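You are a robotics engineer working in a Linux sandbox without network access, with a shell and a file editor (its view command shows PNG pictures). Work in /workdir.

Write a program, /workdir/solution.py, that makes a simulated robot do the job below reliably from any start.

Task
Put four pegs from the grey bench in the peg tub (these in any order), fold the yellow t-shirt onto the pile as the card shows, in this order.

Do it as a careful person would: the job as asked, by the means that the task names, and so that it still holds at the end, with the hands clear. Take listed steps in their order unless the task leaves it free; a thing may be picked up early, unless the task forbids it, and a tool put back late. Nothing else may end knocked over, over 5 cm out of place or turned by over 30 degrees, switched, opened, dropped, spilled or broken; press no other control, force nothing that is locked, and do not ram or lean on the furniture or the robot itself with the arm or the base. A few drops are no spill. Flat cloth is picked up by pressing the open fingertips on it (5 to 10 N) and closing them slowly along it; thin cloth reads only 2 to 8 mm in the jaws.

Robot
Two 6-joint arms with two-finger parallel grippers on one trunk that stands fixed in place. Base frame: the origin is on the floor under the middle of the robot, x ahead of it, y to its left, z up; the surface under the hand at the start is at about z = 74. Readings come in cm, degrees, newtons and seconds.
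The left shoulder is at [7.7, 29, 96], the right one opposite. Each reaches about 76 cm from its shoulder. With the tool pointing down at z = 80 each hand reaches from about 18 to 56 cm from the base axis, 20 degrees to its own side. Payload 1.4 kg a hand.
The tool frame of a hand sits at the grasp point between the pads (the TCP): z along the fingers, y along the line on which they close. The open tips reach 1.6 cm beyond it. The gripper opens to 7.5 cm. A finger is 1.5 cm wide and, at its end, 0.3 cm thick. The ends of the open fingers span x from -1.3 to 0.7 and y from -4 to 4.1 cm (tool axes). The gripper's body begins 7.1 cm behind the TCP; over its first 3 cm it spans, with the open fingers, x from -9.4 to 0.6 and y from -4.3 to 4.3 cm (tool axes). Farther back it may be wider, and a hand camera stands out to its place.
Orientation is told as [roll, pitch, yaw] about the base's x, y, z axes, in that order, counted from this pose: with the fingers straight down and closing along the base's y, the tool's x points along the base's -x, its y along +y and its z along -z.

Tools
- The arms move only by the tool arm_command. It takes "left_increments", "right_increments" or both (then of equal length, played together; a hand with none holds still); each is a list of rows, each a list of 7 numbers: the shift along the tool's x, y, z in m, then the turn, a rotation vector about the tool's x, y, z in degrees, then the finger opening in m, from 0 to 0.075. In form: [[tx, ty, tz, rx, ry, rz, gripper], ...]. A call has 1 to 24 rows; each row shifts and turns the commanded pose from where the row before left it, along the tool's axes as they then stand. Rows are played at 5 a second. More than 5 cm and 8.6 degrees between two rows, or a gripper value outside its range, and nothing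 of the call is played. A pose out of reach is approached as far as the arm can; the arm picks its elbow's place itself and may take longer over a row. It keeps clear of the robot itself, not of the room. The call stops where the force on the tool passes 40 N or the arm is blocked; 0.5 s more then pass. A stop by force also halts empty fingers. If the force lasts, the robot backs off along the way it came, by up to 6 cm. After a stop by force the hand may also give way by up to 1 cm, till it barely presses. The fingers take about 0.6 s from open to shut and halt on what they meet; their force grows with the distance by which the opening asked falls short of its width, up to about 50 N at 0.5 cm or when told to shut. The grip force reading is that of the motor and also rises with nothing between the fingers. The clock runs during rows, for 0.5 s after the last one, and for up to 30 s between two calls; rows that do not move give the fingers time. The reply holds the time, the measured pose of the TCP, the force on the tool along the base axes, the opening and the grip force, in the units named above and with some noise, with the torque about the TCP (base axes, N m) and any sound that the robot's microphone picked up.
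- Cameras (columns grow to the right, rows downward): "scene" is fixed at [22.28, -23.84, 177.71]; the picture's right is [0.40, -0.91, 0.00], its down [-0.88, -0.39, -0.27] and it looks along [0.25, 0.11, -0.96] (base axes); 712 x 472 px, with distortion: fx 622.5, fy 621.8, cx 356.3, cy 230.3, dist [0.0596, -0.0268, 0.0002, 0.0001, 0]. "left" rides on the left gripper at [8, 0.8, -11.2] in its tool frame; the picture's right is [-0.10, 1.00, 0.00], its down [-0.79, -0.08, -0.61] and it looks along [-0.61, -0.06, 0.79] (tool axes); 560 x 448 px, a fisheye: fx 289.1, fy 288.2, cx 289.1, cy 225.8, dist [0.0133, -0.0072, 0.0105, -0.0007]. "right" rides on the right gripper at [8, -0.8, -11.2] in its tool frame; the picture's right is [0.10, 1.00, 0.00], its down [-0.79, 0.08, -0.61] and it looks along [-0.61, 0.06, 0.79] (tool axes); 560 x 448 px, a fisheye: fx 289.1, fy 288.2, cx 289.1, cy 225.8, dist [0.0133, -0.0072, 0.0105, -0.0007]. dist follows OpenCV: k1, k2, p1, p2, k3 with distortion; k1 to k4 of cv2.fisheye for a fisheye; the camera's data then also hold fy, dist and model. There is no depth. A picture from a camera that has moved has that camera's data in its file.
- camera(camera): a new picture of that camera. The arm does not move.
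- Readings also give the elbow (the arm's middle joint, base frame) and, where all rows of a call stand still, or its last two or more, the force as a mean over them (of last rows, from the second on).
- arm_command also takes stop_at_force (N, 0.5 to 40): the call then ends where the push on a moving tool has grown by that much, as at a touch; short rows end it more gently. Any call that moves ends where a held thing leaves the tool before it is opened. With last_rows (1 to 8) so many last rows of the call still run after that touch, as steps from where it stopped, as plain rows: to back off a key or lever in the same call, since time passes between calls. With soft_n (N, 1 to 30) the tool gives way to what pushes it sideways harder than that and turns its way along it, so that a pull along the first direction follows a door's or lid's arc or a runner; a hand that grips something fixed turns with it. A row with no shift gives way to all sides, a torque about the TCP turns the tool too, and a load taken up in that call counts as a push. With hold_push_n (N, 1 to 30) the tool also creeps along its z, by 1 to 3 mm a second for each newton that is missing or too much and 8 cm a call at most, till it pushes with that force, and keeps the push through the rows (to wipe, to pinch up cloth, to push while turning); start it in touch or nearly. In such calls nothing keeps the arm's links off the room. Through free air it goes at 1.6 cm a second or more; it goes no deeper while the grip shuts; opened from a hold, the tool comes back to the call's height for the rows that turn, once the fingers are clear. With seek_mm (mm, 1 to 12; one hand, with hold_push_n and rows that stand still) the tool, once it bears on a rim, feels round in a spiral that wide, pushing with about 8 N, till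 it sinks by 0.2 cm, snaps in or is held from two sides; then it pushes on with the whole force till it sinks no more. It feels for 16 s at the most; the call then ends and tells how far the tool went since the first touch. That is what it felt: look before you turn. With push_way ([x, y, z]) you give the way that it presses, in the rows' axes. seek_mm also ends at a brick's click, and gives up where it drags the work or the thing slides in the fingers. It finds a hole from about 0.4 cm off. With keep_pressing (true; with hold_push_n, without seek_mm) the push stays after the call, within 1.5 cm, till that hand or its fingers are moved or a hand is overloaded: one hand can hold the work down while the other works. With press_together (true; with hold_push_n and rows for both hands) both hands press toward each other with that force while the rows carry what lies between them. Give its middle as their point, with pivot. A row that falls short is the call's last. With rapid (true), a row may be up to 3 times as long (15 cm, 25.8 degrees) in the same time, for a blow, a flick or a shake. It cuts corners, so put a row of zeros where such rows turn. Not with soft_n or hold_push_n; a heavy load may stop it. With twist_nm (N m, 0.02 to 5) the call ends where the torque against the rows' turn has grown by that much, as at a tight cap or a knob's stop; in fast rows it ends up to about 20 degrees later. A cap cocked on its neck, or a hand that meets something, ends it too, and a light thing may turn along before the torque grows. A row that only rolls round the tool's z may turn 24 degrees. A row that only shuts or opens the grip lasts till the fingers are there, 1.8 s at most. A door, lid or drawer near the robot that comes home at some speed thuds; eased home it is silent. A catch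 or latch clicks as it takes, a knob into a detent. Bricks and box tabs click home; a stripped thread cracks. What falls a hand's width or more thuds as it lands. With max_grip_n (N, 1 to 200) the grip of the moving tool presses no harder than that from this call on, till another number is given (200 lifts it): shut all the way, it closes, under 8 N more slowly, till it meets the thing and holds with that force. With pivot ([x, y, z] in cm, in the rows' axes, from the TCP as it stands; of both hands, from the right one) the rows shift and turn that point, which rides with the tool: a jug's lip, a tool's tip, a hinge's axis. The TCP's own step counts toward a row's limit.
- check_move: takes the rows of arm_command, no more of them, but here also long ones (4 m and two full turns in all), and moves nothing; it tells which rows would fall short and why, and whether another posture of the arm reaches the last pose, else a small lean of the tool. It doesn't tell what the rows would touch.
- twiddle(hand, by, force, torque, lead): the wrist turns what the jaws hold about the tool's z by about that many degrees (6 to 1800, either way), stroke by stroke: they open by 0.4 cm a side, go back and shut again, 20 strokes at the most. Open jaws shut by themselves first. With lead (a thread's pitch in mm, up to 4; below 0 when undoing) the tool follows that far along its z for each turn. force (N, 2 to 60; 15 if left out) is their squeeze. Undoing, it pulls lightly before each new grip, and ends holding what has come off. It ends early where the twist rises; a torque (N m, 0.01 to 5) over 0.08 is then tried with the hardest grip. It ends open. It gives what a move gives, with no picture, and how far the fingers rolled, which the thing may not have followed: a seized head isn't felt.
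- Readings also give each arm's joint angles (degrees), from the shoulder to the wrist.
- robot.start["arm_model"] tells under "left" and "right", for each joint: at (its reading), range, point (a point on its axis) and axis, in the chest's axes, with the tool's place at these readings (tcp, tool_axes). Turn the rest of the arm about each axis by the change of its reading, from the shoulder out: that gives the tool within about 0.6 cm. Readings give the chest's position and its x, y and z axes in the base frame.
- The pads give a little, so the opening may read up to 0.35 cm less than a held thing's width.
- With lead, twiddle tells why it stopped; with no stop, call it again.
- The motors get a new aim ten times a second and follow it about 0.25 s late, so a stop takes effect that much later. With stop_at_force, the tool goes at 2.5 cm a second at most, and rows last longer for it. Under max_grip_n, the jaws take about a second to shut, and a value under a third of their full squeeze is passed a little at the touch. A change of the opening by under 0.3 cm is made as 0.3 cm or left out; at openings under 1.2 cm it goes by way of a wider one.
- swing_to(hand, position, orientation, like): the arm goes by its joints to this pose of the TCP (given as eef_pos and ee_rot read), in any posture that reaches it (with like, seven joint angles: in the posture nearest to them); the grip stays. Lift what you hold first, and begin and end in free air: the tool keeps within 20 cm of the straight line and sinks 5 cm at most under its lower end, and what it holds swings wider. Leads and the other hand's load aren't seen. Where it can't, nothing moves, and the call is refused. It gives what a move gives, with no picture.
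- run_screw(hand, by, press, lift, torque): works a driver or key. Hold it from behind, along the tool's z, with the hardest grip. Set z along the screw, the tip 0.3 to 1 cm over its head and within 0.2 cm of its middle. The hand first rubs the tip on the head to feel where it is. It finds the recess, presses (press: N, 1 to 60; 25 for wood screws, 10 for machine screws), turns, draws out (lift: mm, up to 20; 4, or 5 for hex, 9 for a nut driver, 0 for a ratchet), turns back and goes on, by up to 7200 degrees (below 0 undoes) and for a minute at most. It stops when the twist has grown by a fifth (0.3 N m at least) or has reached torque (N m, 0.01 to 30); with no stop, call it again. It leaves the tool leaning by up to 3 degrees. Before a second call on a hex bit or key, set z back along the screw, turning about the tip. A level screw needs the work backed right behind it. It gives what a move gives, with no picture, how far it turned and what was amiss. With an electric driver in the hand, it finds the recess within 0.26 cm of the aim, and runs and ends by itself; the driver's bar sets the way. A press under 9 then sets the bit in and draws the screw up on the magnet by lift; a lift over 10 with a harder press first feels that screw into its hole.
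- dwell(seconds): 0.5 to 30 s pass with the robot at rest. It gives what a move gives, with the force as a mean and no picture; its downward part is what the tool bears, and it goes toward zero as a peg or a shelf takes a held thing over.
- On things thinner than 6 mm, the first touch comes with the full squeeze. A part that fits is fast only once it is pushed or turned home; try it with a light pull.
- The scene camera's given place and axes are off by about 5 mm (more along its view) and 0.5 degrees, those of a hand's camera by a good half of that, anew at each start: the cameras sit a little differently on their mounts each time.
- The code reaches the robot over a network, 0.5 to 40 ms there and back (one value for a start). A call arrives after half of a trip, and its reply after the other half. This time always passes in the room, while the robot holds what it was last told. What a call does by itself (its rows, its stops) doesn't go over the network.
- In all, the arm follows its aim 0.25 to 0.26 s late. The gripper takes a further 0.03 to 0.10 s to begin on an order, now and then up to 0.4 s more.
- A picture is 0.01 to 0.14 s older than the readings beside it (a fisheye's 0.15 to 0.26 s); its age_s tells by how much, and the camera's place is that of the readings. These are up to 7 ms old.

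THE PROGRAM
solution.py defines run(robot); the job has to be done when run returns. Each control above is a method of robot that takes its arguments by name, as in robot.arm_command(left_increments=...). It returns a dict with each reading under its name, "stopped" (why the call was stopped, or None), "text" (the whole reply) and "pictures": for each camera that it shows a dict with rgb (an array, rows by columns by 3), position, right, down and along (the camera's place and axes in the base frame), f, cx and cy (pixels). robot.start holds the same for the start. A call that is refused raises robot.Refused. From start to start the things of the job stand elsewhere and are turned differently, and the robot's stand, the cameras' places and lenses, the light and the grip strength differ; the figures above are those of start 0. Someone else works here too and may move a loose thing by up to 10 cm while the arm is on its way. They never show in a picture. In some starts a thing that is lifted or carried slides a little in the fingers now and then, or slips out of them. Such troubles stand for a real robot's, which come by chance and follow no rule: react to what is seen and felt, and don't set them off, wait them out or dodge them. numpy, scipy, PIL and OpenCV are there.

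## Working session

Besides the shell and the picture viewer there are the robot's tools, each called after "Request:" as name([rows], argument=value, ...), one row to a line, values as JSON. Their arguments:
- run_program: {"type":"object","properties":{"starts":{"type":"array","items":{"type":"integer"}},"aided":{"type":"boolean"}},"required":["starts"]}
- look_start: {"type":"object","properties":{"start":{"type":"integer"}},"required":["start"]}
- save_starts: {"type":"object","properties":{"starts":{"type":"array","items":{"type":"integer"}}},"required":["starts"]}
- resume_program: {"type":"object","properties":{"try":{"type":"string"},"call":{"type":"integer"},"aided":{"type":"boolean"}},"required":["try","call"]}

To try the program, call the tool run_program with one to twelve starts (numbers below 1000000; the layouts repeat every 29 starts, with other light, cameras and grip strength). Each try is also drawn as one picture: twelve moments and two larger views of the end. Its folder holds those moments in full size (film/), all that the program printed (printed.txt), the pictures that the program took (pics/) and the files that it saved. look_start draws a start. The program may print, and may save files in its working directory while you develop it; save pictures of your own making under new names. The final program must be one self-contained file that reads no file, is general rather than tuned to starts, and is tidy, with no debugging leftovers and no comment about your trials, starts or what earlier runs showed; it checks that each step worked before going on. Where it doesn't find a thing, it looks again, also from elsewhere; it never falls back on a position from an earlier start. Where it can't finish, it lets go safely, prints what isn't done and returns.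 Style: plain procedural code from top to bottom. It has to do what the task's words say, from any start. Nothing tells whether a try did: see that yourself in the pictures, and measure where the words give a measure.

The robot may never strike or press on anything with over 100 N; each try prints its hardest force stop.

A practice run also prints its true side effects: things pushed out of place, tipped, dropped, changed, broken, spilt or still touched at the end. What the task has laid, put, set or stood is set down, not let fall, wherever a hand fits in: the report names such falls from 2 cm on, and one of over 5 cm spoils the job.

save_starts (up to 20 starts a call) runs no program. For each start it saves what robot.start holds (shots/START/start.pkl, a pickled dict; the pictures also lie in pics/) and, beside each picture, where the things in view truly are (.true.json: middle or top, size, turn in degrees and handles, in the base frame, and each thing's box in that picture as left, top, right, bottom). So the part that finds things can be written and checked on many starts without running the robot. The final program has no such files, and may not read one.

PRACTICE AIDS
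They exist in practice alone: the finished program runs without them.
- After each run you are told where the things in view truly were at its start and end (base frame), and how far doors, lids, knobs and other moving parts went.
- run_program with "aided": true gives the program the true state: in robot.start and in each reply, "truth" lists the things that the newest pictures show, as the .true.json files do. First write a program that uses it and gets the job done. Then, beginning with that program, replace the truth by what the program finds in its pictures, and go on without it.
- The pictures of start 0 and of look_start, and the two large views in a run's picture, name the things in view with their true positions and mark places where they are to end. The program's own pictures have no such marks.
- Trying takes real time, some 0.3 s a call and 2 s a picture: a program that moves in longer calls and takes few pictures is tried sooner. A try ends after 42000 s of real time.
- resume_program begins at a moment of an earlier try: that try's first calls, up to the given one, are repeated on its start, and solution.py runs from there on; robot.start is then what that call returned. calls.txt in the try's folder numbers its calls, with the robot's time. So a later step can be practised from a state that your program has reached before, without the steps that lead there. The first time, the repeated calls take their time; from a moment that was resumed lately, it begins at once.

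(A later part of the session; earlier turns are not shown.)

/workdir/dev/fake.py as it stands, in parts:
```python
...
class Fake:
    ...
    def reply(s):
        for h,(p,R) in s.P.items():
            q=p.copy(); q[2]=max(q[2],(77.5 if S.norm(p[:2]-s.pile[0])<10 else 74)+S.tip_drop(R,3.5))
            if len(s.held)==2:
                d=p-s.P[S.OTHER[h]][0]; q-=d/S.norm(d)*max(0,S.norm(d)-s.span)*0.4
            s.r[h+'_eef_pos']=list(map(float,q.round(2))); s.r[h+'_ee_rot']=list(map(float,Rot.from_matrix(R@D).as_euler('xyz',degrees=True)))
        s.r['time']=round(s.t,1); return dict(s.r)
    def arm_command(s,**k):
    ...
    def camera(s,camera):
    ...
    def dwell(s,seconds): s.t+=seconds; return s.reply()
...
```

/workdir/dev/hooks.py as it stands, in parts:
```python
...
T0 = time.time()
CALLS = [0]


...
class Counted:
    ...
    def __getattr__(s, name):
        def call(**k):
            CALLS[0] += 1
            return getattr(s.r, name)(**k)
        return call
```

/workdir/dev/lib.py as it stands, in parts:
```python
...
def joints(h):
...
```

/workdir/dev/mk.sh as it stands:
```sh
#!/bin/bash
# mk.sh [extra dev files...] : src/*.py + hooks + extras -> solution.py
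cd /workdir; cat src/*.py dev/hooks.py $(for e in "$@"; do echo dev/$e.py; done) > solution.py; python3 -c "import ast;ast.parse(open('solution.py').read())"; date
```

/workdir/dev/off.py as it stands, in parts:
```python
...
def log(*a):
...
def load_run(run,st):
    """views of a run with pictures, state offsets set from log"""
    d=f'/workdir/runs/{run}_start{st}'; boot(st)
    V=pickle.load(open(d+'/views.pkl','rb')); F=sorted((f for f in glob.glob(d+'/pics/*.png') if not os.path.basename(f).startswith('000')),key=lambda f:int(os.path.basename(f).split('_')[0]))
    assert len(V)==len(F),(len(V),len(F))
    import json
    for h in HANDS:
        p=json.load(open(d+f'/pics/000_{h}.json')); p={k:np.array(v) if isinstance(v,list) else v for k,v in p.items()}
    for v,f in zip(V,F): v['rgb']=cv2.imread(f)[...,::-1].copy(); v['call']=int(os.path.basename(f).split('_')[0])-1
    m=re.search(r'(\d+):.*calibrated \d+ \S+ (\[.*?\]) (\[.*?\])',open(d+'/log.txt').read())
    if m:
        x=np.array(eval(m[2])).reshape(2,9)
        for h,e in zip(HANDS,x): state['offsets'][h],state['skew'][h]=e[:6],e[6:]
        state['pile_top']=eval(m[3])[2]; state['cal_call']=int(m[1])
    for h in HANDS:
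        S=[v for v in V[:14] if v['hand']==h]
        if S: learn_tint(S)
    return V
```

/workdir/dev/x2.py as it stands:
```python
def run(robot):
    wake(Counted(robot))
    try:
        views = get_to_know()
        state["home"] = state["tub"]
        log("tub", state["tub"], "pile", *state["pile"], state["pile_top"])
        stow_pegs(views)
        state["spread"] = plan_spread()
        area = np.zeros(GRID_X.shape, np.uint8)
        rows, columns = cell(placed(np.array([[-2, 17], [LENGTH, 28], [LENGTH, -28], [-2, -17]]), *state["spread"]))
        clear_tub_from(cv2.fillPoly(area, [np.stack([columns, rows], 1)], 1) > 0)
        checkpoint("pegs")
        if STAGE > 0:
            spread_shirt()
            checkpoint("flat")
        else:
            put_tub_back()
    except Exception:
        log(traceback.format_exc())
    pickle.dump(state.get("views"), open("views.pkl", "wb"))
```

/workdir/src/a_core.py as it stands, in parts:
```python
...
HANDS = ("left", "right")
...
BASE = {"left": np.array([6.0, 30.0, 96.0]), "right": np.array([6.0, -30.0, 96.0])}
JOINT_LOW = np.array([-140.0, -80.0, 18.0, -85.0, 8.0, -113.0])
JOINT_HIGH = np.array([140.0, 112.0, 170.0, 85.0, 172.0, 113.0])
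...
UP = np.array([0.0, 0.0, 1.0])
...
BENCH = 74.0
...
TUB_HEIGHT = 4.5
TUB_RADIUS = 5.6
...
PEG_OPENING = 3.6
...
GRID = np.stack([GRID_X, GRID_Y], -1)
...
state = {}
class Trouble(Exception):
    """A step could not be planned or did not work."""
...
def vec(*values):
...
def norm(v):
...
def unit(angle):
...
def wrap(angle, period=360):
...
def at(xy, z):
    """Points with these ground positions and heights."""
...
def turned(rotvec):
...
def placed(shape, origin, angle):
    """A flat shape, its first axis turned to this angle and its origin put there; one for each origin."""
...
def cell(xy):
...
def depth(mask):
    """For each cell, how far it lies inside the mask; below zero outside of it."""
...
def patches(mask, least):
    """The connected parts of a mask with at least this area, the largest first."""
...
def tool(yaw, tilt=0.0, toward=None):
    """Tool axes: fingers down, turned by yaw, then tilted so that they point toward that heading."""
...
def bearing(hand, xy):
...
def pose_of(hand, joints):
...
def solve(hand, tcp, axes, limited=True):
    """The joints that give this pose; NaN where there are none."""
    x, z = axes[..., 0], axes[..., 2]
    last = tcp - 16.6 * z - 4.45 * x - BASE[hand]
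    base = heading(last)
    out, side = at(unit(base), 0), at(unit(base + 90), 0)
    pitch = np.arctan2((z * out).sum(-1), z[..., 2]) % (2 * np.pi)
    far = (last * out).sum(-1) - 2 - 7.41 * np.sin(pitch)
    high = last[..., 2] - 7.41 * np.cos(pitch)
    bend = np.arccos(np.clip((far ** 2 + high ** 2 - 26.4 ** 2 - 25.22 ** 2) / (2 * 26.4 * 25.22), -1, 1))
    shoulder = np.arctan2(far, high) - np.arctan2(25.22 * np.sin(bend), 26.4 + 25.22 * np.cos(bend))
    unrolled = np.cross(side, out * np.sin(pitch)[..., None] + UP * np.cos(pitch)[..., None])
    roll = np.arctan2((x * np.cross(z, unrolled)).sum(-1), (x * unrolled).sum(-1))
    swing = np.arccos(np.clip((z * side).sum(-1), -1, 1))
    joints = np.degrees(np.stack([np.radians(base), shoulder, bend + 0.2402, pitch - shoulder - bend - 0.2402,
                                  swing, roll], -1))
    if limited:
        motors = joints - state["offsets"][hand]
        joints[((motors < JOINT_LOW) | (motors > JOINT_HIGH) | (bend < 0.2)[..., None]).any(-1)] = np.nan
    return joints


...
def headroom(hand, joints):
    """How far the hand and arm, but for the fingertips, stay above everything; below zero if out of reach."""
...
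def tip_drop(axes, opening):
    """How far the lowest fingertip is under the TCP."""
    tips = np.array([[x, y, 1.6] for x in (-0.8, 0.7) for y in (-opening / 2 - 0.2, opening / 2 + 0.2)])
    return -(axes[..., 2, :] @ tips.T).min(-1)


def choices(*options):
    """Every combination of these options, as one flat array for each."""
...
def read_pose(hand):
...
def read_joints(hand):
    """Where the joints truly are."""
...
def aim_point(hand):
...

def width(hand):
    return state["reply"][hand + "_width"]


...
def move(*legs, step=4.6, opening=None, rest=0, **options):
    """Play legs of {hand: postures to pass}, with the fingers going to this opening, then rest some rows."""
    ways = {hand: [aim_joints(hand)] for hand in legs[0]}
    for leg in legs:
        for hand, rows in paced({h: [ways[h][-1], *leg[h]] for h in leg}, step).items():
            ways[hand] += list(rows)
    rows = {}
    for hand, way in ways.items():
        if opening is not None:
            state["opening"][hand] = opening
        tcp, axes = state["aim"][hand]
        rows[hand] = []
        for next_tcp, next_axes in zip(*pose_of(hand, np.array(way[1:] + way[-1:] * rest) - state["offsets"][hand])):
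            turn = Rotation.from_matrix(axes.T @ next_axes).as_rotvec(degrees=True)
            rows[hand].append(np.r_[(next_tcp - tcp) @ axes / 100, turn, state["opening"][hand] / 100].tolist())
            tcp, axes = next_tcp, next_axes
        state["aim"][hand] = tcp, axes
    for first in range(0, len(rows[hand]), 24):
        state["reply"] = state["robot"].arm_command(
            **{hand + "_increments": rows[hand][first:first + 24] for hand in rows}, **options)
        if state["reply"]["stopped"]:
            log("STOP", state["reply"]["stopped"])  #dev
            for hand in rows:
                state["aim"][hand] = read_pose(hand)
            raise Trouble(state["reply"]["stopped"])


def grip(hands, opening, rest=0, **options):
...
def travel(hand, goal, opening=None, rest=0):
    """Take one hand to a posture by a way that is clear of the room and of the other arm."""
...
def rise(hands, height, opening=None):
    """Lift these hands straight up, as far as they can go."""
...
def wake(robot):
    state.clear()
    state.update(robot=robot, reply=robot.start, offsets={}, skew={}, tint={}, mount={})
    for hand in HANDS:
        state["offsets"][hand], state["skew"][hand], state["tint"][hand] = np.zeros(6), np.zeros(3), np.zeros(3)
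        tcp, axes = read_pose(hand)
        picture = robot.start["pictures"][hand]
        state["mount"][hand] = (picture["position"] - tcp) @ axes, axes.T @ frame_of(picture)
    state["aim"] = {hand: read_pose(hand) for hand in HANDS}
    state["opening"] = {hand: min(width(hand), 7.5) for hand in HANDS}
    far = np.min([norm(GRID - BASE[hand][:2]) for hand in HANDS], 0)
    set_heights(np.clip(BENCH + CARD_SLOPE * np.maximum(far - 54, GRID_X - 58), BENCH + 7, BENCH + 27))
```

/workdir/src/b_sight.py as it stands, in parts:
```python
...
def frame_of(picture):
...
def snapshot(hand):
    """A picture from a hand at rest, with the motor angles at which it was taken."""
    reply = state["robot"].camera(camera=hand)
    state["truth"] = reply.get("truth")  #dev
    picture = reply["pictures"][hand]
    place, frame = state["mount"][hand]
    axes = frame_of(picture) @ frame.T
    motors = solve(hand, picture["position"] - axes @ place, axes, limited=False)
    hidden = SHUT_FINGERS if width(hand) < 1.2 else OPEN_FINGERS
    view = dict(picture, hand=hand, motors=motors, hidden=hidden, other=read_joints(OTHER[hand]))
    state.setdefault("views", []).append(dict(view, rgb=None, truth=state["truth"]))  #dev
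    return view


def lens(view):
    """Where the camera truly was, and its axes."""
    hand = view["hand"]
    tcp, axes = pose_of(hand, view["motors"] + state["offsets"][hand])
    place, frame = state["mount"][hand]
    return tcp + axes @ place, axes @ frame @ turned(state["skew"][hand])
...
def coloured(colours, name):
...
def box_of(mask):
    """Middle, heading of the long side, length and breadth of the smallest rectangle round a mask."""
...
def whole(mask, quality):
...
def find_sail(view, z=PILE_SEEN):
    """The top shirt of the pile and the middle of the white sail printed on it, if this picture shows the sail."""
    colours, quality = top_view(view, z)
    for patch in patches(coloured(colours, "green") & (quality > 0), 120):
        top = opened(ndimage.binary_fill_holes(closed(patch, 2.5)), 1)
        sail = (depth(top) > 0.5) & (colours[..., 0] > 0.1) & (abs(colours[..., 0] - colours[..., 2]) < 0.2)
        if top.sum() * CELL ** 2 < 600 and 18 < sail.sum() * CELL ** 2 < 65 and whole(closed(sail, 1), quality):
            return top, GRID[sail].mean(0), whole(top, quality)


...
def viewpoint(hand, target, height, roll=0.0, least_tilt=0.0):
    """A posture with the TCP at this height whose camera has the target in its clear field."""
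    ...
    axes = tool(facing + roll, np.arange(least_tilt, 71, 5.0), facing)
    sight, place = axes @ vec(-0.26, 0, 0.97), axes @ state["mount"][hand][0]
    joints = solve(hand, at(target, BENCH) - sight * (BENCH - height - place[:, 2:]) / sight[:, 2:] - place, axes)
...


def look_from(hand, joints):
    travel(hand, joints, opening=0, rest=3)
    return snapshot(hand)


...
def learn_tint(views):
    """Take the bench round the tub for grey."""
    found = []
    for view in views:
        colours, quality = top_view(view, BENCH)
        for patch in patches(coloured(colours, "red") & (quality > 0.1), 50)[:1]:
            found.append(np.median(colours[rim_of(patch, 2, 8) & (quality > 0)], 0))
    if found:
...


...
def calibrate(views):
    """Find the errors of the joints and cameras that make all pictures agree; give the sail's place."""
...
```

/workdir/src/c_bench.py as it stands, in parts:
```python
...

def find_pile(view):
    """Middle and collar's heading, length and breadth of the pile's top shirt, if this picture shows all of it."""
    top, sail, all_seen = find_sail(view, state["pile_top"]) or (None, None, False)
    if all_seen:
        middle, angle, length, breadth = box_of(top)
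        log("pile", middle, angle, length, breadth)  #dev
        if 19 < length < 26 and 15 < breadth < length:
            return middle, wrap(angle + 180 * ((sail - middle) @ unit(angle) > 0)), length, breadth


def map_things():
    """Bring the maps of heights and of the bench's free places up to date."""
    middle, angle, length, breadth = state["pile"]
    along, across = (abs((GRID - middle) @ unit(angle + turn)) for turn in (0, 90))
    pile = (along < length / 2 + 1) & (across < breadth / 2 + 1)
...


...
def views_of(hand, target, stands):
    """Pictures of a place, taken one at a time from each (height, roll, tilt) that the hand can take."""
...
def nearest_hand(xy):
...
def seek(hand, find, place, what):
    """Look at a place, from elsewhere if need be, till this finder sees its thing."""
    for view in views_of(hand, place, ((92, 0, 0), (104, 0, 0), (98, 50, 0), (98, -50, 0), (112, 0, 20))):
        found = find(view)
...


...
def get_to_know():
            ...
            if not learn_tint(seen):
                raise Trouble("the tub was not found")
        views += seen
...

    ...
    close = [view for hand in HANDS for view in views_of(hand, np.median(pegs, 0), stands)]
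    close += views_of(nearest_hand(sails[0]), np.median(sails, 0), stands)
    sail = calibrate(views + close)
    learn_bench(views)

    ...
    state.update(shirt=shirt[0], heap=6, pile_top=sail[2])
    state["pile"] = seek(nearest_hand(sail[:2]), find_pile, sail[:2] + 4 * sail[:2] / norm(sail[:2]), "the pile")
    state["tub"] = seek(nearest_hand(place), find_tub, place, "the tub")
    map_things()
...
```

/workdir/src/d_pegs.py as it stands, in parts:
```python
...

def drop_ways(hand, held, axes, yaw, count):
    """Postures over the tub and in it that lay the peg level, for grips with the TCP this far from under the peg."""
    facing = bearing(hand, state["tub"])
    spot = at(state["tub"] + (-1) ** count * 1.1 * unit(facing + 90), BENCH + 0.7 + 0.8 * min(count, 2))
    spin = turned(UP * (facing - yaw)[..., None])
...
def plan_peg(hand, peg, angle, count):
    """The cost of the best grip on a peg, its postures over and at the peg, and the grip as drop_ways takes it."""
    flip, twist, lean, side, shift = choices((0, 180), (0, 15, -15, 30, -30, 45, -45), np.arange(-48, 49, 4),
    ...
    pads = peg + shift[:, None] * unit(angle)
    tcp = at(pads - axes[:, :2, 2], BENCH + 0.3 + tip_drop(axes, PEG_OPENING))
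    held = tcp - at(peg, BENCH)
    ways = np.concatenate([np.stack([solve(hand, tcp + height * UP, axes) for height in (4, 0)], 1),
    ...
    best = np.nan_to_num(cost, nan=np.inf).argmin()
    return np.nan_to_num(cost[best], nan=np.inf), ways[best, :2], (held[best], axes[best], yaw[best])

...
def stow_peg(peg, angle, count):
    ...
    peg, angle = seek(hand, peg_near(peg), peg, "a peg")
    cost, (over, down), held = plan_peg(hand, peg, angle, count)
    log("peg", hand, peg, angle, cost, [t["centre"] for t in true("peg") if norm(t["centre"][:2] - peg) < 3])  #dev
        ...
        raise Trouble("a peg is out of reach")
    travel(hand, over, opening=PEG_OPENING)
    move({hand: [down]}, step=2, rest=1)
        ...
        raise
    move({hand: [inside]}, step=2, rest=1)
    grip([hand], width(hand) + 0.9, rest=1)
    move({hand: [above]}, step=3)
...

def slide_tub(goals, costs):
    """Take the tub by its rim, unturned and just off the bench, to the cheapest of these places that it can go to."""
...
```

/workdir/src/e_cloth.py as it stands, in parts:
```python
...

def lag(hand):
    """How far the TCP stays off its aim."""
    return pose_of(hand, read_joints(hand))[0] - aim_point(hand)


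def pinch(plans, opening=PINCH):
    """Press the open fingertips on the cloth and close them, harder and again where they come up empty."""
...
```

```bash
cd /workdir; python3 - <<'E'
def sub(f,*pairs):
    s=open(f).read()
    for a,b in pairs:
        assert s.count(a)==1,(f,a,s.count(a)); s=s.replace(a,b)
    open(f,'w').write(s)
open('dev/ed.py','w').write('''def sub(f,*pairs):
    f='/workdir/'+f; s=open(f).read()
    for a,b in pairs:
        assert s.count(a)==1,(f,a,s.count(a)); s=s.replace(a,b)
    open(f,'w').write(s)
def cut(f,a,b,new):
    f='/workdir/'+f; s=open(f).read(); i=s.index(a); j=s.index(b,i+1) if b else len(s); open(f,'w').write(s[:i]+new+s[j:])
''')
import sys; sys.path.insert(0,'dev'); from ed import *
sub('src/a_core.py',('''        joints[((motors < JOINT_LOW) | (motors > JOINT_HIGH) | (bend < 0.2)[..., None]).any(-1)] = np.nan
''','''        cramped = motors[..., 2] - motors[..., 1] > 175
        joints[((motors < JOINT_LOW) | (motors > JOINT_HIGH)).any(-1) | (bend < 0.2) | cramped] = np.nan
'''),('''        if state["reply"]["stopped"]:
            log("STOP", state["reply"]["stopped"])  #dev
            for hand in rows:
                state["aim"][hand] = read_pose(hand)
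            raise Trouble(state["reply"]["stopped"])
''','''        if state["reply"]["stopped"] or "out of reach" in state["reply"]["text"]:
            log("STOP", state["reply"]["stopped"], [l for l in state["reply"]["text"].split("\\n") if "reach" in l])  #dev
            for hand in rows:
                state["aim"][hand] = read_pose(hand)
            raise Trouble(state["reply"]["stopped"] or "a move fell short")
'''))
sub('src/b_sight.py',('''    reply = state["robot"].camera(camera=hand)
    state["truth"] = reply.get("truth")  #dev
    picture = reply["pictures"][hand]
    place, frame = state["mount"][hand]
    axes = frame_of(picture) @ frame.T
    motors = solve(hand, picture["position"] - axes @ place, axes, limited=False)
''','''    place, frame = state["mount"][hand]
    for _ in range(4):
        reply = state["robot"].camera(camera=hand)
        state["truth"] = reply.get("truth")  #dev
        picture = reply["pictures"][hand]
        axes = frame_of(picture) @ frame.T
        tcp = picture["position"] - axes @ place
        state["reply"] = state["robot"].dwell(seconds=0.5)
        state.setdefault("views", []).append(None)  #dev
        state.setdefault("creep", []).append(round(norm(read_pose(hand)[0] - tcp), 2))  #dev
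        if norm(read_pose(hand)[0] - tcp) < 0.06:
            break
    motors = solve(hand, tcp, axes, limited=False)
'''),('''    state.setdefault("views", []).append(dict(view, rgb=None, truth=state["truth"]))  #dev''','''    state["views"][-1] = dict(view, rgb=None, truth=state["truth"])  #dev'''),
('"""A picture from a hand at rest, with the motor angles at which it was taken."""','"""A picture from a hand, taken again while it still creeps, with the motor angles at which it was taken."""'),
('vec(-0.26, 0, 0.97)','vec(-0.2, 0, 0.98)'),
('''            return top, GRID[sail].mean(0), whole(top, quality)''','''            return top, GRID[sail].mean(0)'''),
('''    """Take the bench round the tub for grey."""''','''    """Take the bench round the tub and the shirt for grey."""'''),
('''        for patch in patches(coloured(colours, "red") & (quality > 0.1), 50)[:1]:
''','''        for patch in patches((coloured(colours, "red") | coloured(colours, "yellow")) & (quality > 0.12), 50):
'''),('rest=3)\n    return snapshot','rest=2)\n    return snapshot'))
cut('src/c_bench.py','def find_pile','def map_things','''def find_pile(view):
    """Middle and collar's heading, length and breadth of the pile's top shirt, if this picture shows its full size."""
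    found = find_sail(view, state["pile_top"])
    if found:
        middle, angle, length, breadth = box_of(found[0])
        log("pile", middle, angle, length, breadth)  #dev
        if 20.3 < length < 23.5 and 16.8 < breadth < 19.5:
            return np.r_[middle, wrap(angle + 180 * ((found[1] - middle) @ unit(angle) > 0)), length, breadth]


''')
sub('src/c_bench.py',('''    middle, angle, length, breadth = state["pile"]
''','''    middle, (angle, length, breadth) = state["pile"][:2], state["pile"][2:]
'''),('''    state["pile"] = seek(nearest_hand(sail[:2]), find_pile, sail[:2] + 4 * sail[:2] / norm(sail[:2]), "the pile")
''','''    piles = [pile for pile in map(find_pile, over_pile) if pile is not None]
    state["pile"] = np.median(piles, 0) if piles else seek(nearest_hand(sail[:2]), find_pile, sail[:2], "the pile")
'''),('''    close += views_of(nearest_hand(sails[0]), np.median(sails, 0), stands)
    sail = calibrate(views + close)
''','''    over_pile = list(views_of(nearest_hand(sails[0]), np.median(sails, 0), stands))
    sail = calibrate(views + close + over_pile)
'''),('((92, 0, 0), (104, 0, 0), (98, 50, 0)','((96, 0, 0), (104, 0, 0), (98, 50, 0)'),('raise Trouble("the tub was not found")','raise Trouble("the bench was not found")'))
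sub('src/d_pegs.py',('BENCH + 0.7 + 0.8 * min(count, 2))','BENCH + (1.7 if count else 0.8))'),
('''def drop_ways(hand, held, axes, yaw, count):
    """Postures over the tub and in it that lay the peg level, for grips with the TCP this far from under the peg."""
    facing = bearing(hand, state["tub"])
    spot = at(state["tub"] + (-1) ** count * 1.1 * unit(facing + 90), BENCH''','''def drop_ways(hand, held, axes, yaw, count, shift=(0, 1.1)):
    """Postures over the tub and in it that lay the peg level, for grips with the TCP this far from under the peg."""
    facing = bearing(hand, state["tub"])
    spot = at(placed(vec(shift) * (1, (-1) ** count), state["tub"], facing)[0], BENCH'''),
('''    tcp = at(pads - axes[:, :2, 2], BENCH + 0.3 + tip_drop(axes, PEG_OPENING))
''','''    opening = PEG_OPENING + 0.05 * abs(twist)
    tcp = at(pads - axes[:, :2, 2], BENCH + 0.3 + tip_drop(axes, opening))
'''),('ways[best, :2], (held[best], axes[best], yaw[best])','ways[best, :2], opening[best], (held[best], axes[best], yaw[best])'),
('its postures over and at the peg, and the grip as drop_ways takes it','its postures over and at the peg, its opening, and the grip for drop_ways'),
('cost, (over, down), held = plan_peg','cost, (over, down), opening, held = plan_peg'),('travel(hand, over, opening=PEG_OPENING)','travel(hand, over, opening=opening)'),
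('''    move({hand: [inside]}, step=2, rest=1)
''','''    for shift in ((0, -1.1), (-1.2, 0), (1.2, 0), (0, 2.2), None):
        move({hand: [inside]}, step=2, rest=2)
        log("drop", lag(hand))  #dev
        if lag(hand)[2] < 1.2 or shift is None:
            break
        ways = drop_ways(hand, *held, count, shift)
        if not np.isnan(ways).any():
            move({hand: [above]}, {hand: ways[:1]})
            above, inside = ways
'''))
sub('src/a_core.py',('''    tips = np.array([[x, y, 1.6] for x in (-0.8, 0.7) for y in (-opening / 2 - 0.2, opening / 2 + 0.2)])
    return -(axes[..., 2, :] @ tips.T).min(-1)
''','''    x, y, z = np.moveaxis(axes[..., 2, :], -1, 0)
    return np.maximum(0.8 * x, -0.7 * x) + abs(y) * (opening / 2 + 0.2) - 1.6 * z
'''),('''def width(hand):''','''def lag(hand):
    """How far the TCP stays off its aim."""
    return pose_of(hand, read_joints(hand))[0] - aim_point(hand)


def width(hand):'''))
cut('src/e_cloth.py','def lag(hand)','def pinch(','')
cut('src/d_pegs.py','def slide_tub',None,'''def plan_slide(hand, goal):
    """Postures that hold the tub by its rim on its way to this place: on the bench, just off it, and over it."""
    round_by, flip, side, lean = choices(np.arange(0, 360, 15), (90, -90), (0, 10, 20), np.arange(-48, 49, 6))
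    axes = turned(at(unit(round_by + 90), 0) * side[:, None]) @ tool(round_by + flip, lean)
    rim = at((TUB_RADIUS - 0.3) * unit(round_by), BENCH + TUB_HEIGHT - 1.2) - 0.5 * axes[..., 2]
    tcp = at(np.linspace(state["tub"], goal, 5), 0) + rim[:, None]
    ways = np.stack([solve(hand, tcp + height * UP, axes[:, None]) for height in (0, 0.7, 5)], 1)
    able = ~np.isnan(ways).any((1, 2, 3))
    cost = (0.5 * abs(lean) + abs(side - 6) + np.clip(40 - ways[..., 2], 0, None).max((1, 2)))[able]
    cost[headroom(hand, ways[able]).min((1, 2)) < 0.3] = np.inf
    return ways[able][cost.argmin()] if np.isfinite(cost).any() else None


def slide_tub(goals, costs):
    """Take the tub by its rim to the cheapest of these places that it can go to."""
    room = np.minimum(state["free_of_tub"], -depth(state["shirt"]))[cell(np.linspace(state["tub"], goals, 12, axis=1))]
    clear = room.min(1) > min(room[0, 0], TUB_RADIUS + 1) - 1
    options = [(costs[k] + 0.1 * far, hand, goals[k]) for k in np.flatnonzero(clear) for hand in HANDS
               for far in [max(norm(place - BASE[hand][:2]) for place in (goals[k], state["tub"]))] if far < 71]
    for _, hand, goal in sorted(options, key=lambda option: option[0])[:40]:
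        if plan_slide(hand, goal) is not None:
            state["tub"] = seek(hand, find_tub, state["tub"], "the tub")
            ways = plan_slide(hand, goal)
            if ways is not None:
                break
    else:
        raise Trouble("the tub has no free way")
    down, carried, over = ways
    travel(hand, over[0], opening=3.2)
    move({hand: down[:1]}, step=2, rest=1)
    grip([hand], 0, rest=2, max_grip_n=20)
    log("rim", hand, width(hand), state["tub"], goal, down[0])  #dev
    try:
        move({hand: carried[:1]}, {hand: carried[1:]}, {hand: down[-1:]}, step=2.5, rest=1)
    finally:
        grip([hand], 2, rest=1, max_grip_n=200)
        rise([hand], 6)
    state["tub"] = seek(hand, find_tub, goal, "the tub")
    map_things()


def clear_tub_from(area):
    """Set the tub aside, away from the pile, if it stands near this area."""
    away = -depth(area)
    cost = -np.minimum(away, 22) - 0.15 * norm(GRID - state["pile"][:2]) + 0.1 * norm(GRID - state["home"])
    goals = GRID[::12, ::12][state["free_of_tub"][::12, ::12] > TUB_RADIUS + 3]
    for _ in range(2):
        better = goals[cost[cell(goals)] < cost[cell(state["tub"])] - 3]
        if away[cell(state["tub"])] > TUB_RADIUS + 5 or not len(better):
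            return
        try:
            slide_tub(better, cost[cell(better)])
        except Trouble as trouble:
            log("trouble", trouble)  #dev
            return


def put_tub_back():
    goals = np.vstack([state["home"], GRID[::8, ::8][state["free_of_tub"][::8, ::8] > TUB_RADIUS + 1]])
    for attempt in range(5):
        state["tub"] = seek(nearest_hand(state["tub"]), find_tub, state["tub"], "the tub")
        off = norm(state["tub"] - state["home"])
        if off < 2.5 + 0.5 * attempt:
            return
        better = goals[norm(goals - state["home"]) < off - 1]
        slide_tub(better, norm(better - state["home"]))
    raise Trouble("the tub is not back in its place")
''')
sub('dev/x2.py',('*state["pile"], state','state["pile"], state'),('''    pickle.dump(state.get("views")''','''    log("creep", *[c for c in state["creep"] if c > 0.025], len(state["creep"]))
    pickle.dump(state.get("views")'''))
sub('dev/off.py',("    for v,f in zip(V,F): v['rgb']","    F=[f for v,f in zip(V,F) if v]; V=[v for v in V if v]\n    for v,f in zip(V,F): v['rgb']"))
sub('dev/fake.py',("s.r['time']=round(s.t,1);","s.r['time']=round(s.t,1); s.r['text']=''; s.r['stopped']=None;"),("q=p.copy(); q[2]=max","q=p.copy(); q[2]=max"))
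E
grep -n "vec(shift)" src/d_pegs.py; dev/mk.sh x2 s0; (python3 dev/fake.py 5 & python3 dev/fake.py 1; wait); for i in 1 5; do cut -c1-150 tmp/f$i/log.txt | tail -12; done
```

```text
6:    spot = at(placed(vec(shift) * (1, (-1) ** count), state["tub"], facing)[0], BENCH + (1.7 if count else 0.8))
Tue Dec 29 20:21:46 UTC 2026
1 248
5 238
139:144/24 drop [-0.0,0.0,0.0]
144:148/24 peg right [38.6,0.5] 165.4 4.2 [[38.6, 0.4, 74.8]]
147:152/24 took 1.6 [-0.0,0.0,0.0]
151:156/25 tub [52.6,-13.1] 1.6 [[52.6, -13.1, 76.3]]
153:158/25 drop [-0.0,0.0,0.0]
193:200/27 pegs 4
193:200/27 spread at [65.0,3.8] 180.0 13.300000190734863
200:214/27 rim left 0.3 [52.6,-13.1] [76.0,21.0] [-49.8,60.5,70.2,19.7,46.3,-76.6]
206:223/27 trouble the tub has no free way
206:223/27 checkpoint pegs
215:231/28 rim left 0.3 [76.0,21.0] [52.6,-13.1] [-5.8,72.5,48.5,14.3,117.9,51.5]
225:248/28 creep 58
140:146/25 drop [0.0,0.0,-0.0]
145:151/25 peg left [38.5,0.0] 160.1 19.0 [[38.4, 0.0, 74.8]]
148:154/25 took 1.6 [0.0,-0.0,0.0]
152:158/25 tub [67.0,2.2] 1.6 [[67.0, 2.3, 76.3]]
154:161/25 drop [0.0,0.0,-0.0]
194:206/27 pegs 4
194:206/28 spread at [69.5,2.2] 177.5 27.799999237060547
200:213/28 rim left 0.3 [67.0,2.2] [76.0,24.0] [-27.9,68.9,52.8,21.5,55.4,-50.6]
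206:221/28 trouble the tub has no free way
206:221/28 checkpoint pegs
215:228/28 rim left 0.3 [76.0,24.0] [67.0,2.2] [-4.2,73.8,43.2,20.9,70.1,-49.3]
224:238/29 creep 58
```

```bash
cd /workdir; python3 - <<'E'
import sys; sys.path.insert(0,'dev'); from ed import *
sub('src/d_pegs.py',('''    cost = -np.minimum(away, 22) - 0.15 * norm(GRID - state["pile"][:2]) + 0.1 * norm(GRID - state["home"])
''','''    far = np.min([norm(GRID - BASE[hand][:2]) for hand in HANDS], 0)
    cost = 0.1 * norm(GRID - state["home"]) - 0.15 * norm(GRID - state["pile"][:2]) - np.minimum(away, 22)
    cost += np.clip(far - 60, 0, None) + np.clip(28 - far, 0, None)
'''))
E
cat > dev/x4.py <<'E'


def run(robot):
    print(time.time())
E
dev/mk.sh x4
```

```text
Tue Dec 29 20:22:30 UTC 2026
```

Request:
resume_program(try="011_start3", call=100)

```text
start 3: the program ran to its end; ended at 154 s after 0 calls; force stops 0; side effects: none; picture: runs/014_start3/film.png
truly, at the start (base frame, cm): peg middle [36.1, 33.8, 74.8], turned 179.0 degrees; peg tub middle [60.3, 27.9, 76.3], turned -93.0 degrees; peg middle [38.6, 14.1, 74.8], turned 9.0 degrees; peg middle [37.8, 10.0, 74.8], turned 0.0 degrees; peg middle [53.9, 7.4, 74.8], turned -136.0 degrees; yellow t-shirt middle [48.7, -6.7, 76.2], its own corners (two of the hem, then the upper outer ends) [[43.2, -6.7, 74.3], [49.3, -6.4, 74.2], [49.1, -13.7, 74.1], [49.6, 5.6, 74.2]], the middle of its top edge [54.4, -5.5, 74.2], 22% lying open; folding card middle [74.2, -4.0, 87.3], turned -80.0 degrees
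truly, at the end (base frame, cm): peg middle [60.5, 29.5, 75.2], turned -4.0 degrees; peg tub middle [60.3, 27.9, 76.3], turned -93.0 degrees; peg middle [60.4, 27.7, 75.2], turned -1.0 degrees; peg middle [53.9, 7.4, 74.8], turned -136.0 degrees; yellow t-shirt middle [48.7, -6.7, 76.2], its own corners (two of the hem, then the upper outer ends) [[43.2, -6.7, 74.3], [49.3, -6.4, 74.2], [49.1, -13.7, 74.1], [49.6, 5.6, 74.2]], the middle of its top edge [54.4, -5.5, 74.2], 22% lying open; peg middle [36.1, 33.8, 74.8], turned 179.0 degrees; folding card middle [74.2, -4.0, 87.3], turned -80.0 degrees; folded green t-shirt middle [46.1, -51.2, 77.1], turned -114.0 degrees; folded blue t-shirt middle [45.5, -51.3, 75.0], turned -117.0 degrees
1798575887.0870786
```

Request:
resume_program(try="011_start5", call=100)

```text
start 5: the program ran to its end; ended at 157 s after 0 calls; force stops 0; side effects: wash peg is still touched; picture: runs/015_start5/film.png
truly, at the start (base frame, cm): peg middle [44.8, 17.2, 74.8], turned -28.0 degrees; peg tub middle [67.0, 2.3, 76.3], turned 35.0 degrees; peg middle [50.0, 2.7, 74.8], turned 16.0 degrees; peg middle [38.4, 0.0, 74.8], turned -18.0 degrees; peg middle [53.2, 9.8, 74.8], turned -45.0 degrees; yellow t-shirt middle [65.0, -27.7, 76.2], its own corners (two of the hem, then the upper outer ends) [[60.9, -31.5, 74.3], [65.2, -27.0, 74.2], [70.0, -32.6, 74.1], [57.2, -18.2, 74.2]], the middle of its top edge [68.2, -22.9, 74.2], 22% lying open
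truly, at the end (base frame, cm): peg middle [68.9, 2.8, 75.2], turned -31.0 degrees; peg tub middle [68.0, 2.3, 76.3], turned 33.0 degrees; peg middle [68.4, 1.1, 76.8], turned -24.0 degrees; peg middle [38.4, 0.0, 74.8], turned -18.0 degrees; peg middle [44.8, 17.2, 74.8], turned -28.0 degrees; yellow t-shirt middle [65.0, -27.7, 76.2], its own corners (two of the hem, then the upper outer ends) [[60.9, -31.5, 74.3], [65.2, -27.0, 74.2], [70.0, -32.6, 74.1], [57.2, -18.2, 74.2]], the middle of its top edge [68.2, -22.9, 74.2], 22% lying open; folding card middle [85.4, -34.6, 87.3], turned -83.0 degrees; folded green t-shirt middle [49.6, -58.7, 77.1], turned -105.0 degrees; folded blue t-shirt middle [49.1, -59.5, 75.0], turned -108.0 degrees
1798576026.9287655
```

```bash
cd /workdir; python3 - <<'E'
import sys; sys.path.insert(0,'dev'); from ed import *
sub('dev/hooks.py',('''            CALLS[0] += 1
''','''            CALLS[0] += 1
            if time.time() - T0 > LIMIT: raise TimeoutError
'''),('CALLS = [0]','CALLS = [0]\nLIMIT = 4500'))
E
dev/mk.sh x2 s1; timeout 280 python3 dev/fake.py 9; grep -c . tmp/f9/log.txt; tail -4 tmp/f9/log.txt | cut -c1-150
```

```text
9 460
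74
355:460/37 seen 6 area 1301 0.2 80.5
355:460/37 hem 3.0999999046325684
355:460/37 checkpoint flat
355:460/37 creep 82
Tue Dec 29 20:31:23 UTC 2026
```

Request:
run_program(starts=[0,1,2,3,5,6,8,9,12,13,21,28], aided=true)

```text
start 0: the program ran to its end; ended at 828 s after 634 calls; force stops 0; side effects: wash tee is still touched; picture: runs/016_start0/film.png
truly, at the start (base frame, cm): peg middle [39.5, -3.7, 74.8], turned -45.0 degrees; peg tub middle [59.6, 7.1, 76.3], turned 25.0 degrees; peg middle [34.8, 4.5, 74.8], turned -1.0 degrees; peg middle [43.5, 14.0, 74.8], turned 28.0 degrees; peg middle [33.0, 10.7, 74.8], turned 17.0 degrees; yellow t-shirt middle [53.1, -33.8, 76.2], its own corners (two of the hem, then the upper outer ends) [[49.2, -37.7, 74.3], [53.3, -33.1, 74.2], [58.3, -38.5, 74.1], [45.1, -24.5, 74.2]], the middle of its top edge [56.2, -29.0, 74.2], 22% lying open
truly, at the end (base frame, cm): peg middle [62.5, 24.8, 75.2], turned -14.0 degrees; peg tub middle [63.0, 26.4, 76.3], turned 38.0 degrees; peg middle [63.4, 26.6, 75.2], turned -21.0 degrees; peg middle [63.7, 28.2, 75.2], turned -21.0 degrees; peg middle [63.1, 25.8, 76.8], turned -8.0 degrees; yellow t-shirt middle [38.4, -4.1, 81.0], its own corners (two of the hem, then the upper outer ends) [[43.3, -2.5, 95.2], [26.1, 2.5, 94.5], [24.2, -11.4, 67.9], [53.8, -14.2, 74.1]], the middle of its top edge [43.2, -16.8, 74.2], 42% lying open

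start 1: the program ran to its end; ended at 590 s after 591 calls; force stops 0; side effects: none; picture: runs/016_start1/film.png
truly, at the start (base frame, cm): peg middle [68.5, -7.5, 74.8], turned -54.0 degrees; peg tub middle [52.6, -13.1, 76.3], turned -148.0 degrees; peg middle [38.6, 0.4, 74.8], turned -15.0 degrees; peg middle [33.0, -13.2, 74.8], turned -1.0 degrees; peg middle [48.5, 5.4, 74.8], turned -8.0 degrees; yellow t-shirt middle [56.3, -35.1, 76.2], its own corners (two of the hem, then the upper outer ends) [[51.2, -37.3, 74.3], [56.8, -34.6, 74.2], [59.4, -41.4, 74.1], [52.3, -23.5, 74.2]], the middle of its top edge [61.0, -31.8, 74.2], 22% lying open
truly, at the end (base frame, cm): peg middle [53.3, -11.5, 75.2], turned 7.0 degrees; peg tub middle [53.2, -12.4, 76.3], turned -155.0 degrees; peg middle [38.6, 0.4, 74.8], turned -15.0 degrees; peg middle [33.0, -13.2, 74.8], turned -1.0 degrees; peg middle [48.5, 5.4, 74.8], turned -8.0 degrees; yellow t-shirt middle [56.3, -35.1, 76.2], its own corners (two of the hem, then the upper outer ends) [[51.2, -37.3, 74.3], [56.8, -34.6, 74.2], [59.4, -41.4, 74.1], [52.3, -23.5, 74.2]], the middle of its top edge [61.0, -31.8, 74.2], 22% lying open

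start 2: the program ran to its end; ended at 956 s after 778 calls; force stops 5, the hardest at 86 N; side effects: none; picture: runs/016_start2/film.png
truly, at the start (base frame, cm): peg middle [31.3, -7.6, 74.8], turned 25.0 degrees; peg tub middle [55.0, 8.1, 76.3], turned -20.0 degrees; peg middle [31.5, 12.8, 74.8], turned 35.0 degrees; peg middle [31.4, 0.2, 74.8], turned 31.0 degrees; peg middle [41.6, 7.3, 74.8], turned -37.0 degrees; yellow t-shirt middle [50.2, -29.7, 76.2], its own corners (two of the hem, then the upper outer ends) [[46.2, -33.6, 74.3], [50.4, -29.0, 74.2], [55.3, -34.5, 74.1], [42.3, -20.3, 74.2]], the middle of its top edge [53.4, -24.9, 74.2], 22% lying open
truly, at the end (base frame, cm): peg tub middle [60.6, 5.6, 76.3], turned -47.0 degrees; peg middle [60.3, 5.5, 75.2], turned 130.0 degrees; peg middle [60.6, 6.2, 76.8], turned -55.0 degrees; peg middle [59.2, 4.4, 75.2], turned 130.0 degrees; yellow t-shirt middle [41.8, -12.6, 75.5], its own corners (two of the hem, then the upper outer ends) [[38.9, 4.5, 75.8], [42.0, 5.8, 74.5], [45.4, -9.5, 76.1], [35.6, -9.3, 77.8]], the middle of its top edge [35.7, -25.4, 74.5], 32% lying open; folding card middle [79.1, -30.3, 87.3], turned -94.0 degrees

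start 3: the program ran to its end; ended at 297 s after 262 calls; force stops 0; side effects: none; picture: runs/016_start3/film.png
truly, at the start (base frame, cm): peg middle [36.1, 33.8, 74.8], turned 179.0 degrees; peg tub middle [60.3, 27.9, 76.3], turned -93.0 degrees; peg middle [38.6, 14.1, 74.8], turned 9.0 degrees; peg middle [37.8, 10.0, 74.8], turned 0.0 degrees; peg middle [53.9, 7.4, 74.8], turned -136.0 degrees; yellow t-shirt middle [48.7, -6.7, 76.2], its own corners (two of the hem, then the upper outer ends) [[43.2, -6.7, 74.3], [49.3, -6.4, 74.2], [49.1, -13.7, 74.1], [49.6, 5.6, 74.2]], the middle of its top edge [54.4, -5.5, 74.2], 22% lying open; folding card middle [74.2, -4.0, 87.3], turned -80.0 degrees
truly, at the end (base frame, cm): peg middle [61.4, 28.9, 75.2], turned -7.0 degrees; peg tub middle [60.9, 27.8, 76.3], turned -93.0 degrees; peg middle [61.1, 26.0, 75.2], turned 11.0 degrees; peg middle [61.4, 29.5, 76.8], turned 178.0 degrees; peg middle [61.8, 27.2, 76.8], turned 178.0 degrees; yellow t-shirt middle [48.7, -6.7, 76.2], its own corners (two of the hem, then the upper outer ends) [[43.2, -6.7, 74.3], [49.3, -6.4, 74.2], [49.1, -13.7, 74.1], [49.6, 5.6, 74.2]], the middle of its top edge [54.4, -5.5, 74.2], 22% lying open; folding card middle [74.2, -4.0, 87.3], turned -80.0 degrees; folded green t-shirt middle [46.1, -51.2, 77.1], turned -114.0 degrees; folded blue t-shirt middle [45.5, -51.3, 75.0], turned -117.0 degrees

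start 5: the program ran to its end; ended at 713 s after 692 calls; force stops 0; side effects: none; picture: runs/016_start5/film.png
truly, at the start (base frame, cm): peg middle [44.8, 17.2, 74.8], turned -28.0 degrees; peg tub middle [67.0, 2.3, 76.3], turned 35.0 degrees; peg middle [50.0, 2.7, 74.8], turned 16.0 degrees; peg middle [38.4, 0.0, 74.8], turned -18.0 degrees; peg middle [53.2, 9.8, 74.8], turned -45.0 degrees; yellow t-shirt middle [65.0, -27.7, 76.2], its own corners (two of the hem, then the upper outer ends) [[60.9, -31.5, 74.3], [65.2, -27.0, 74.2], [70.0, -32.6, 74.1], [57.2, -18.2, 74.2]], the middle of its top edge [68.2, -22.9, 74.2], 22% lying open
truly, at the end (base frame, cm): peg middle [69.9, 0.8, 75.2], turned -23.0 degrees; peg tub middle [69.4, 0.9, 76.3], turned 36.0 degrees; peg middle [69.7, 1.7, 76.8], turned -24.0 degrees; peg middle [41.1, 1.7, 74.8], turned -39.0 degrees; peg middle [68.5, -0.8, 75.2], turned -23.0 degrees; yellow t-shirt middle [65.0, -27.7, 76.2], its own corners (two of the hem, then the upper outer ends) [[60.9, -31.5, 74.3], [65.2, -27.0, 74.2], [70.0, -32.6, 74.1], [57.2, -18.2, 74.2]], the middle of its top edge [68.2, -22.9, 74.2], 22% lying open; folded green t-shirt middle [49.6, -58.7, 77.1], turned -105.0 degrees; folded blue t-shirt middle [49.1, -59.5, 75.0], turned -108.0 degrees

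start 6: the program ran to its end; ended at 685 s after 555 calls; force stops 0; side effects: wash tee is still touched; picture: runs/016_start6/film.png
truly, at the start (base frame, cm): peg middle [39.4, 22.2, 74.8], turned 3.0 degrees; peg tub middle [68.9, 15.8, 76.3], turned 2.0 degrees; peg middle [34.0, 31.6, 74.8], turned -5.0 degrees; peg middle [50.3, 36.9, 74.8], turned 57.0 degrees; peg middle [49.0, 8.5, 74.8], turned -23.0 degrees; yellow t-shirt middle [58.4, -14.6, 76.2], its own corners (two of the hem, then the upper outer ends) [[53.6, -17.5, 74.3], [58.7, -14.0, 74.2], [62.3, -20.4, 74.1], [52.8, -3.6, 74.2]], the middle of its top edge [62.6, -10.6, 74.2], 22% lying open
truly, at the end (base frame, cm): peg middle [34.6, -19.9, 75.2], turned -23.0 degrees; peg tub middle [35.5, -18.1, 76.3], turned -18.0 degrees; peg middle [34.8, -17.9, 75.8], turned -29.0 degrees; peg middle [36.6, -16.4, 75.2], turned -35.0 degrees; peg middle [36.0, -16.5, 76.8], turned -24.0 degrees; yellow t-shirt middle [49.8, 5.7, 75.7], its own corners (two of the hem, then the upper outer ends) [[36.1, 1.6, 75.0], [52.9, -6.4, 77.0], [56.7, 2.0, 74.1], [37.1, 18.5, 74.1]], the middle of its top edge [60.1, 17.5, 74.4], 49% lying open; folding card middle [82.4, -23.7, 87.3], turned -88.0 degrees; folded green t-shirt middle [56.1, -42.7, 77.1], turned -107.0 degrees; folded blue t-shirt middle [55.6, -43.4, 75.0], turned -110.0 degrees

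start 8: the program ran to its end; ended at 983 s after 765 calls; force stops 0; side effects: wash tee is still touched; picture: runs/016_start8/film.png
truly, at the start (base frame, cm): peg middle [33.7, 15.3, 74.8], turned -19.0 degrees; peg tub middle [47.2, 23.9, 76.3], turned -98.0 degrees; peg middle [29.9, 22.8, 74.8], turned 20.0 degrees; peg middle [33.5, 6.6, 74.8], turned -5.0 degrees; peg middle [48.0, 9.2, 74.8], turned 145.0 degrees; yellow t-shirt middle [47.5, -21.9, 76.2], its own corners (two of the hem, then the upper outer ends) [[42.7, -24.7, 74.3], [47.8, -21.3, 74.2], [51.3, -27.7, 74.1], [42.0, -10.9, 74.2]], the middle of its top edge [51.7, -18.0, 74.2], 22% lying open
truly, at the end (base frame, cm): peg middle [65.4, 39.4, 75.2], turned 12.0 degrees; peg tub middle [65.0, 39.0, 76.3], turned -84.0 degrees; peg middle [65.3, 37.6, 75.2], turned 8.0 degrees; peg middle [64.6, 40.9, 75.2], turned -168.0 degrees; peg middle [65.5, 38.8, 76.8], turned 10.0 degrees; yellow t-shirt middle [40.6, -5.1, 76.7], its own corners (two of the hem, then the upper outer ends) [[33.1, 7.4, 83.7], [34.4, -12.4, 76.0], [42.8, -17.7, 74.1], [56.8, 5.3, 82.6]], the middle of its top edge [49.5, -9.8, 74.4], 45% lying open; folding card middle [82.2, -14.2, 87.3], turned -92.0 degrees

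start 9: the program ran to its end; ended at 670 s after 637 calls; force stops 2, the hardest at 48 N; side effects: wash peg is still touched; picture: runs/016_start9/film.png
truly, at the start (base frame, cm): peg middle [40.2, -1.7, 74.8], turned 25.0 degrees; peg tub middle [34.9, -12.8, 76.3], turned 95.0 degrees; peg middle [41.0, 19.5, 74.8], turned 12.0 degrees; peg middle [30.9, -0.5, 74.8], turned 15.0 degrees; peg middle [52.1, 11.6, 74.8], turned -124.0 degrees; yellow t-shirt middle [44.8, -33.7, 76.2], its own corners (two of the hem, then the upper outer ends) [[41.0, -37.7, 74.3], [45.0, -33.0, 74.2], [50.2, -38.2, 74.1], [36.5, -24.6, 74.2]], the middle of its top edge [47.8, -28.7, 74.2], 22% lying open; folded green t-shirt middle [45.1, -58.1, 77.1], turned -93.0 degrees
truly, at the end (base frame, cm): peg middle [39.2, 2.6, 76.9], turned -152.0 degrees; peg tub middle [38.0, 3.3, 77.1], turned 58.0 degrees; peg middle [36.0, 2.1, 76.4], turned 121.0 degrees; peg middle [18.5, 54.3, 104.3], turned 62.0 degrees; peg middle [30.2, 1.1, 74.8], turned 17.0 degrees; yellow t-shirt middle [44.8, -33.7, 76.2], its own corners (two of the hem, then the upper outer ends) [[41.0, -37.7, 74.3], [45.0, -33.0, 74.2], [50.2, -38.2, 74.1], [36.5, -24.6, 74.2]], the middle of its top edge [47.8, -28.7, 74.2], 22% lying open

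start 12: the program ran to its end; ended at 1156 s after 945 calls; force stops 0; side effects: none; picture: runs/016_start12/film.png
truly, at the start (base frame, cm): peg middle [41.0, -2.9, 74.8], turned 29.0 degrees; peg tub middle [68.2, 3.5, 76.3], turned -162.0 degrees; peg middle [46.5, -10.3, 74.8], turned 172.0 degrees; peg middle [42.1, 7.0, 74.8], turned 8.0 degrees; peg middle [45.5, 14.6, 74.8], turned -25.0 degrees; yellow t-shirt middle [53.2, -33.0, 76.2], its own corners (two of the hem, then the upper outer ends) [[47.9, -34.6, 74.3], [53.7, -32.4, 74.2], [55.7, -39.5, 74.1], [50.3, -21.0, 74.2]], the middle of its top edge [58.2, -30.0, 74.2], 22% lying open
truly, at the end (base frame, cm): peg middle [65.3, 30.1, 75.2], turned -31.0 degrees; peg tub middle [64.4, 28.8, 76.3], turned -168.0 degrees; peg middle [64.7, 28.3, 75.2], turned 153.0 degrees; peg middle [65.5, 29.1, 76.8], turned -32.0 degrees; peg middle [63.5, 27.0, 75.2], turned -26.0 degrees; yellow t-shirt middle [33.8, -7.1, 76.2], its own corners (two of the hem, then the upper outer ends) [[26.4, -18.3, 74.1], [34.7, -14.7, 74.7], [29.0, 9.7, 74.1], [30.3, -19.1, 74.4]], the middle of its top edge [36.6, 1.2, 74.2], 21% lying open

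start 13: the program ran to its end; ended at 1158 s after 837 calls; force stops 0; side effects: none; picture: runs/016_start13/film.png
truly, at the start (base frame, cm): peg middle [46.2, 0.8, 74.8], turned -13.0 degrees; peg tub middle [53.1, 20.1, 76.3], turned 59.0 degrees; peg middle [40.1, 22.5, 74.8], turned -23.0 degrees; peg middle [30.3, 22.8, 74.8], turned 35.0 degrees; peg middle [27.4, 10.7, 74.8], turned 9.0 degrees; yellow t-shirt middle [52.1, -25.2, 76.2], its own corners (two of the hem, then the upper outer ends) [[47.5, -28.4, 74.3], [52.3, -24.5, 74.2], [56.4, -30.7, 74.1], [45.7, -14.7, 74.1]], the middle of its top edge [55.9, -20.9, 74.2], 22% lying open
truly, at the end (base frame, cm): peg middle [61.3, 31.4, 75.2], turned 62.0 degrees; peg tub middle [63.1, 30.5, 76.3], turned -34.0 degrees; peg middle [61.2, 31.9, 76.8], turned -122.0 degrees; peg middle [63.1, 31.4, 75.2], turned -118.0 degrees; peg middle [63.2, 31.4, 76.8], turned -120.0 degrees; yellow t-shirt middle [31.9, 2.7, 75.3], its own corners (two of the hem, then the upper outer ends) [[50.9, 9.2, 74.2], [38.5, -12.8, 74.6], [27.7, -16.4, 74.3], [29.3, 26.9, 74.2]], the middle of its top edge [27.6, 3.0, 74.9], 43% lying open; folding card middle [80.7, -8.4, 87.3], turned -94.0 degrees

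start 21: the program ran to its end; ended at 819 s after 653 calls; force stops 0; side effects: wash tee is still touched; picture: runs/016_start21/film.png
truly, at the start (base frame, cm): peg middle [58.8, -15.4, 74.8], turned -164.0 degrees; peg tub middle [44.4, 2.7, 76.3], turned 82.0 degrees; peg middle [38.1, -22.1, 74.8], turned 5.0 degrees; peg middle [27.6, 4.1, 74.8], turned -19.0 degrees; peg middle [27.5, -7.2, 74.8], turned 10.0 degrees; yellow t-shirt middle [42.8, -39.3, 76.2], its own corners (two of the hem, then the upper outer ends) [[38.4, -42.7, 74.3], [43.1, -38.6, 74.2], [47.3, -44.6, 74.1], [36.0, -29.0, 74.2]], the middle of its top edge [46.5, -34.8, 74.2], 22% lying open
truly, at the end (base frame, cm): peg tub middle [43.6, 2.6, 76.3], turned 83.0 degrees; peg middle [45.2, 0.5, 77.4], turned -146.0 degrees; yellow t-shirt middle [35.8, 1.5, 82.4], its own corners (two of the hem, then the upper outer ends) [[31.9, -11.6, 93.8], [31.7, -12.7, 89.0], [43.1, 3.4, 77.7], [40.7, 12.5, 75.6]], the middle of its top edge [35.7, 12.5, 74.2], 38% lying open

start 28: the program ran to its end; ended at 1033 s after 877 calls; force stops 0; side effects: none; picture: runs/016_start28/film.png
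truly, at the start (base frame, cm): peg middle [54.3, 23.5, 74.8], turned -125.0 degrees; peg tub middle [54.6, 43.3, 76.3], turned -12.0 degrees; peg middle [40.1, 18.8, 74.8], turned 12.0 degrees; peg middle [40.4, 44.7, 74.8], turned -2.0 degrees; peg middle [37.6, 33.5, 74.8], turned 20.0 degrees; yellow t-shirt middle [57.5, 1.4, 76.2], its own corners (two of the hem, then the upper outer ends) [[52.1, 0.0, 74.3], [58.0, 2.0, 74.2], [59.7, -5.2, 74.1], [55.1, 13.5, 74.1]], the middle of its top edge [62.6, 4.1, 74.2], 22% lying open; folded green t-shirt middle [48.8, -29.2, 77.1], turned -94.0 degrees; folded blue t-shirt middle [48.6, -30.5, 75.0], turned -97.0 degrees
truly, at the end (base frame, cm): peg middle [56.7, 43.0, 75.2], turned 14.0 degrees; peg tub middle [56.2, 43.3, 76.3], turned -12.0 degrees; peg middle [55.4, 45.0, 75.2], turned -159.0 degrees; peg middle [56.8, 44.3, 76.8], turned 15.0 degrees; peg middle [57.2, 42.6, 76.8], turned 16.0 degrees; yellow t-shirt middle [50.4, 19.3, 75.5], its own corners (two of the hem, then the upper outer ends) [[44.8, 18.9, 75.9], [38.6, 30.5, 75.4], [47.8, 17.5, 77.7], [70.2, 9.3, 74.1]], the middle of its top edge [50.6, 10.5, 74.4], 40% lying open
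```

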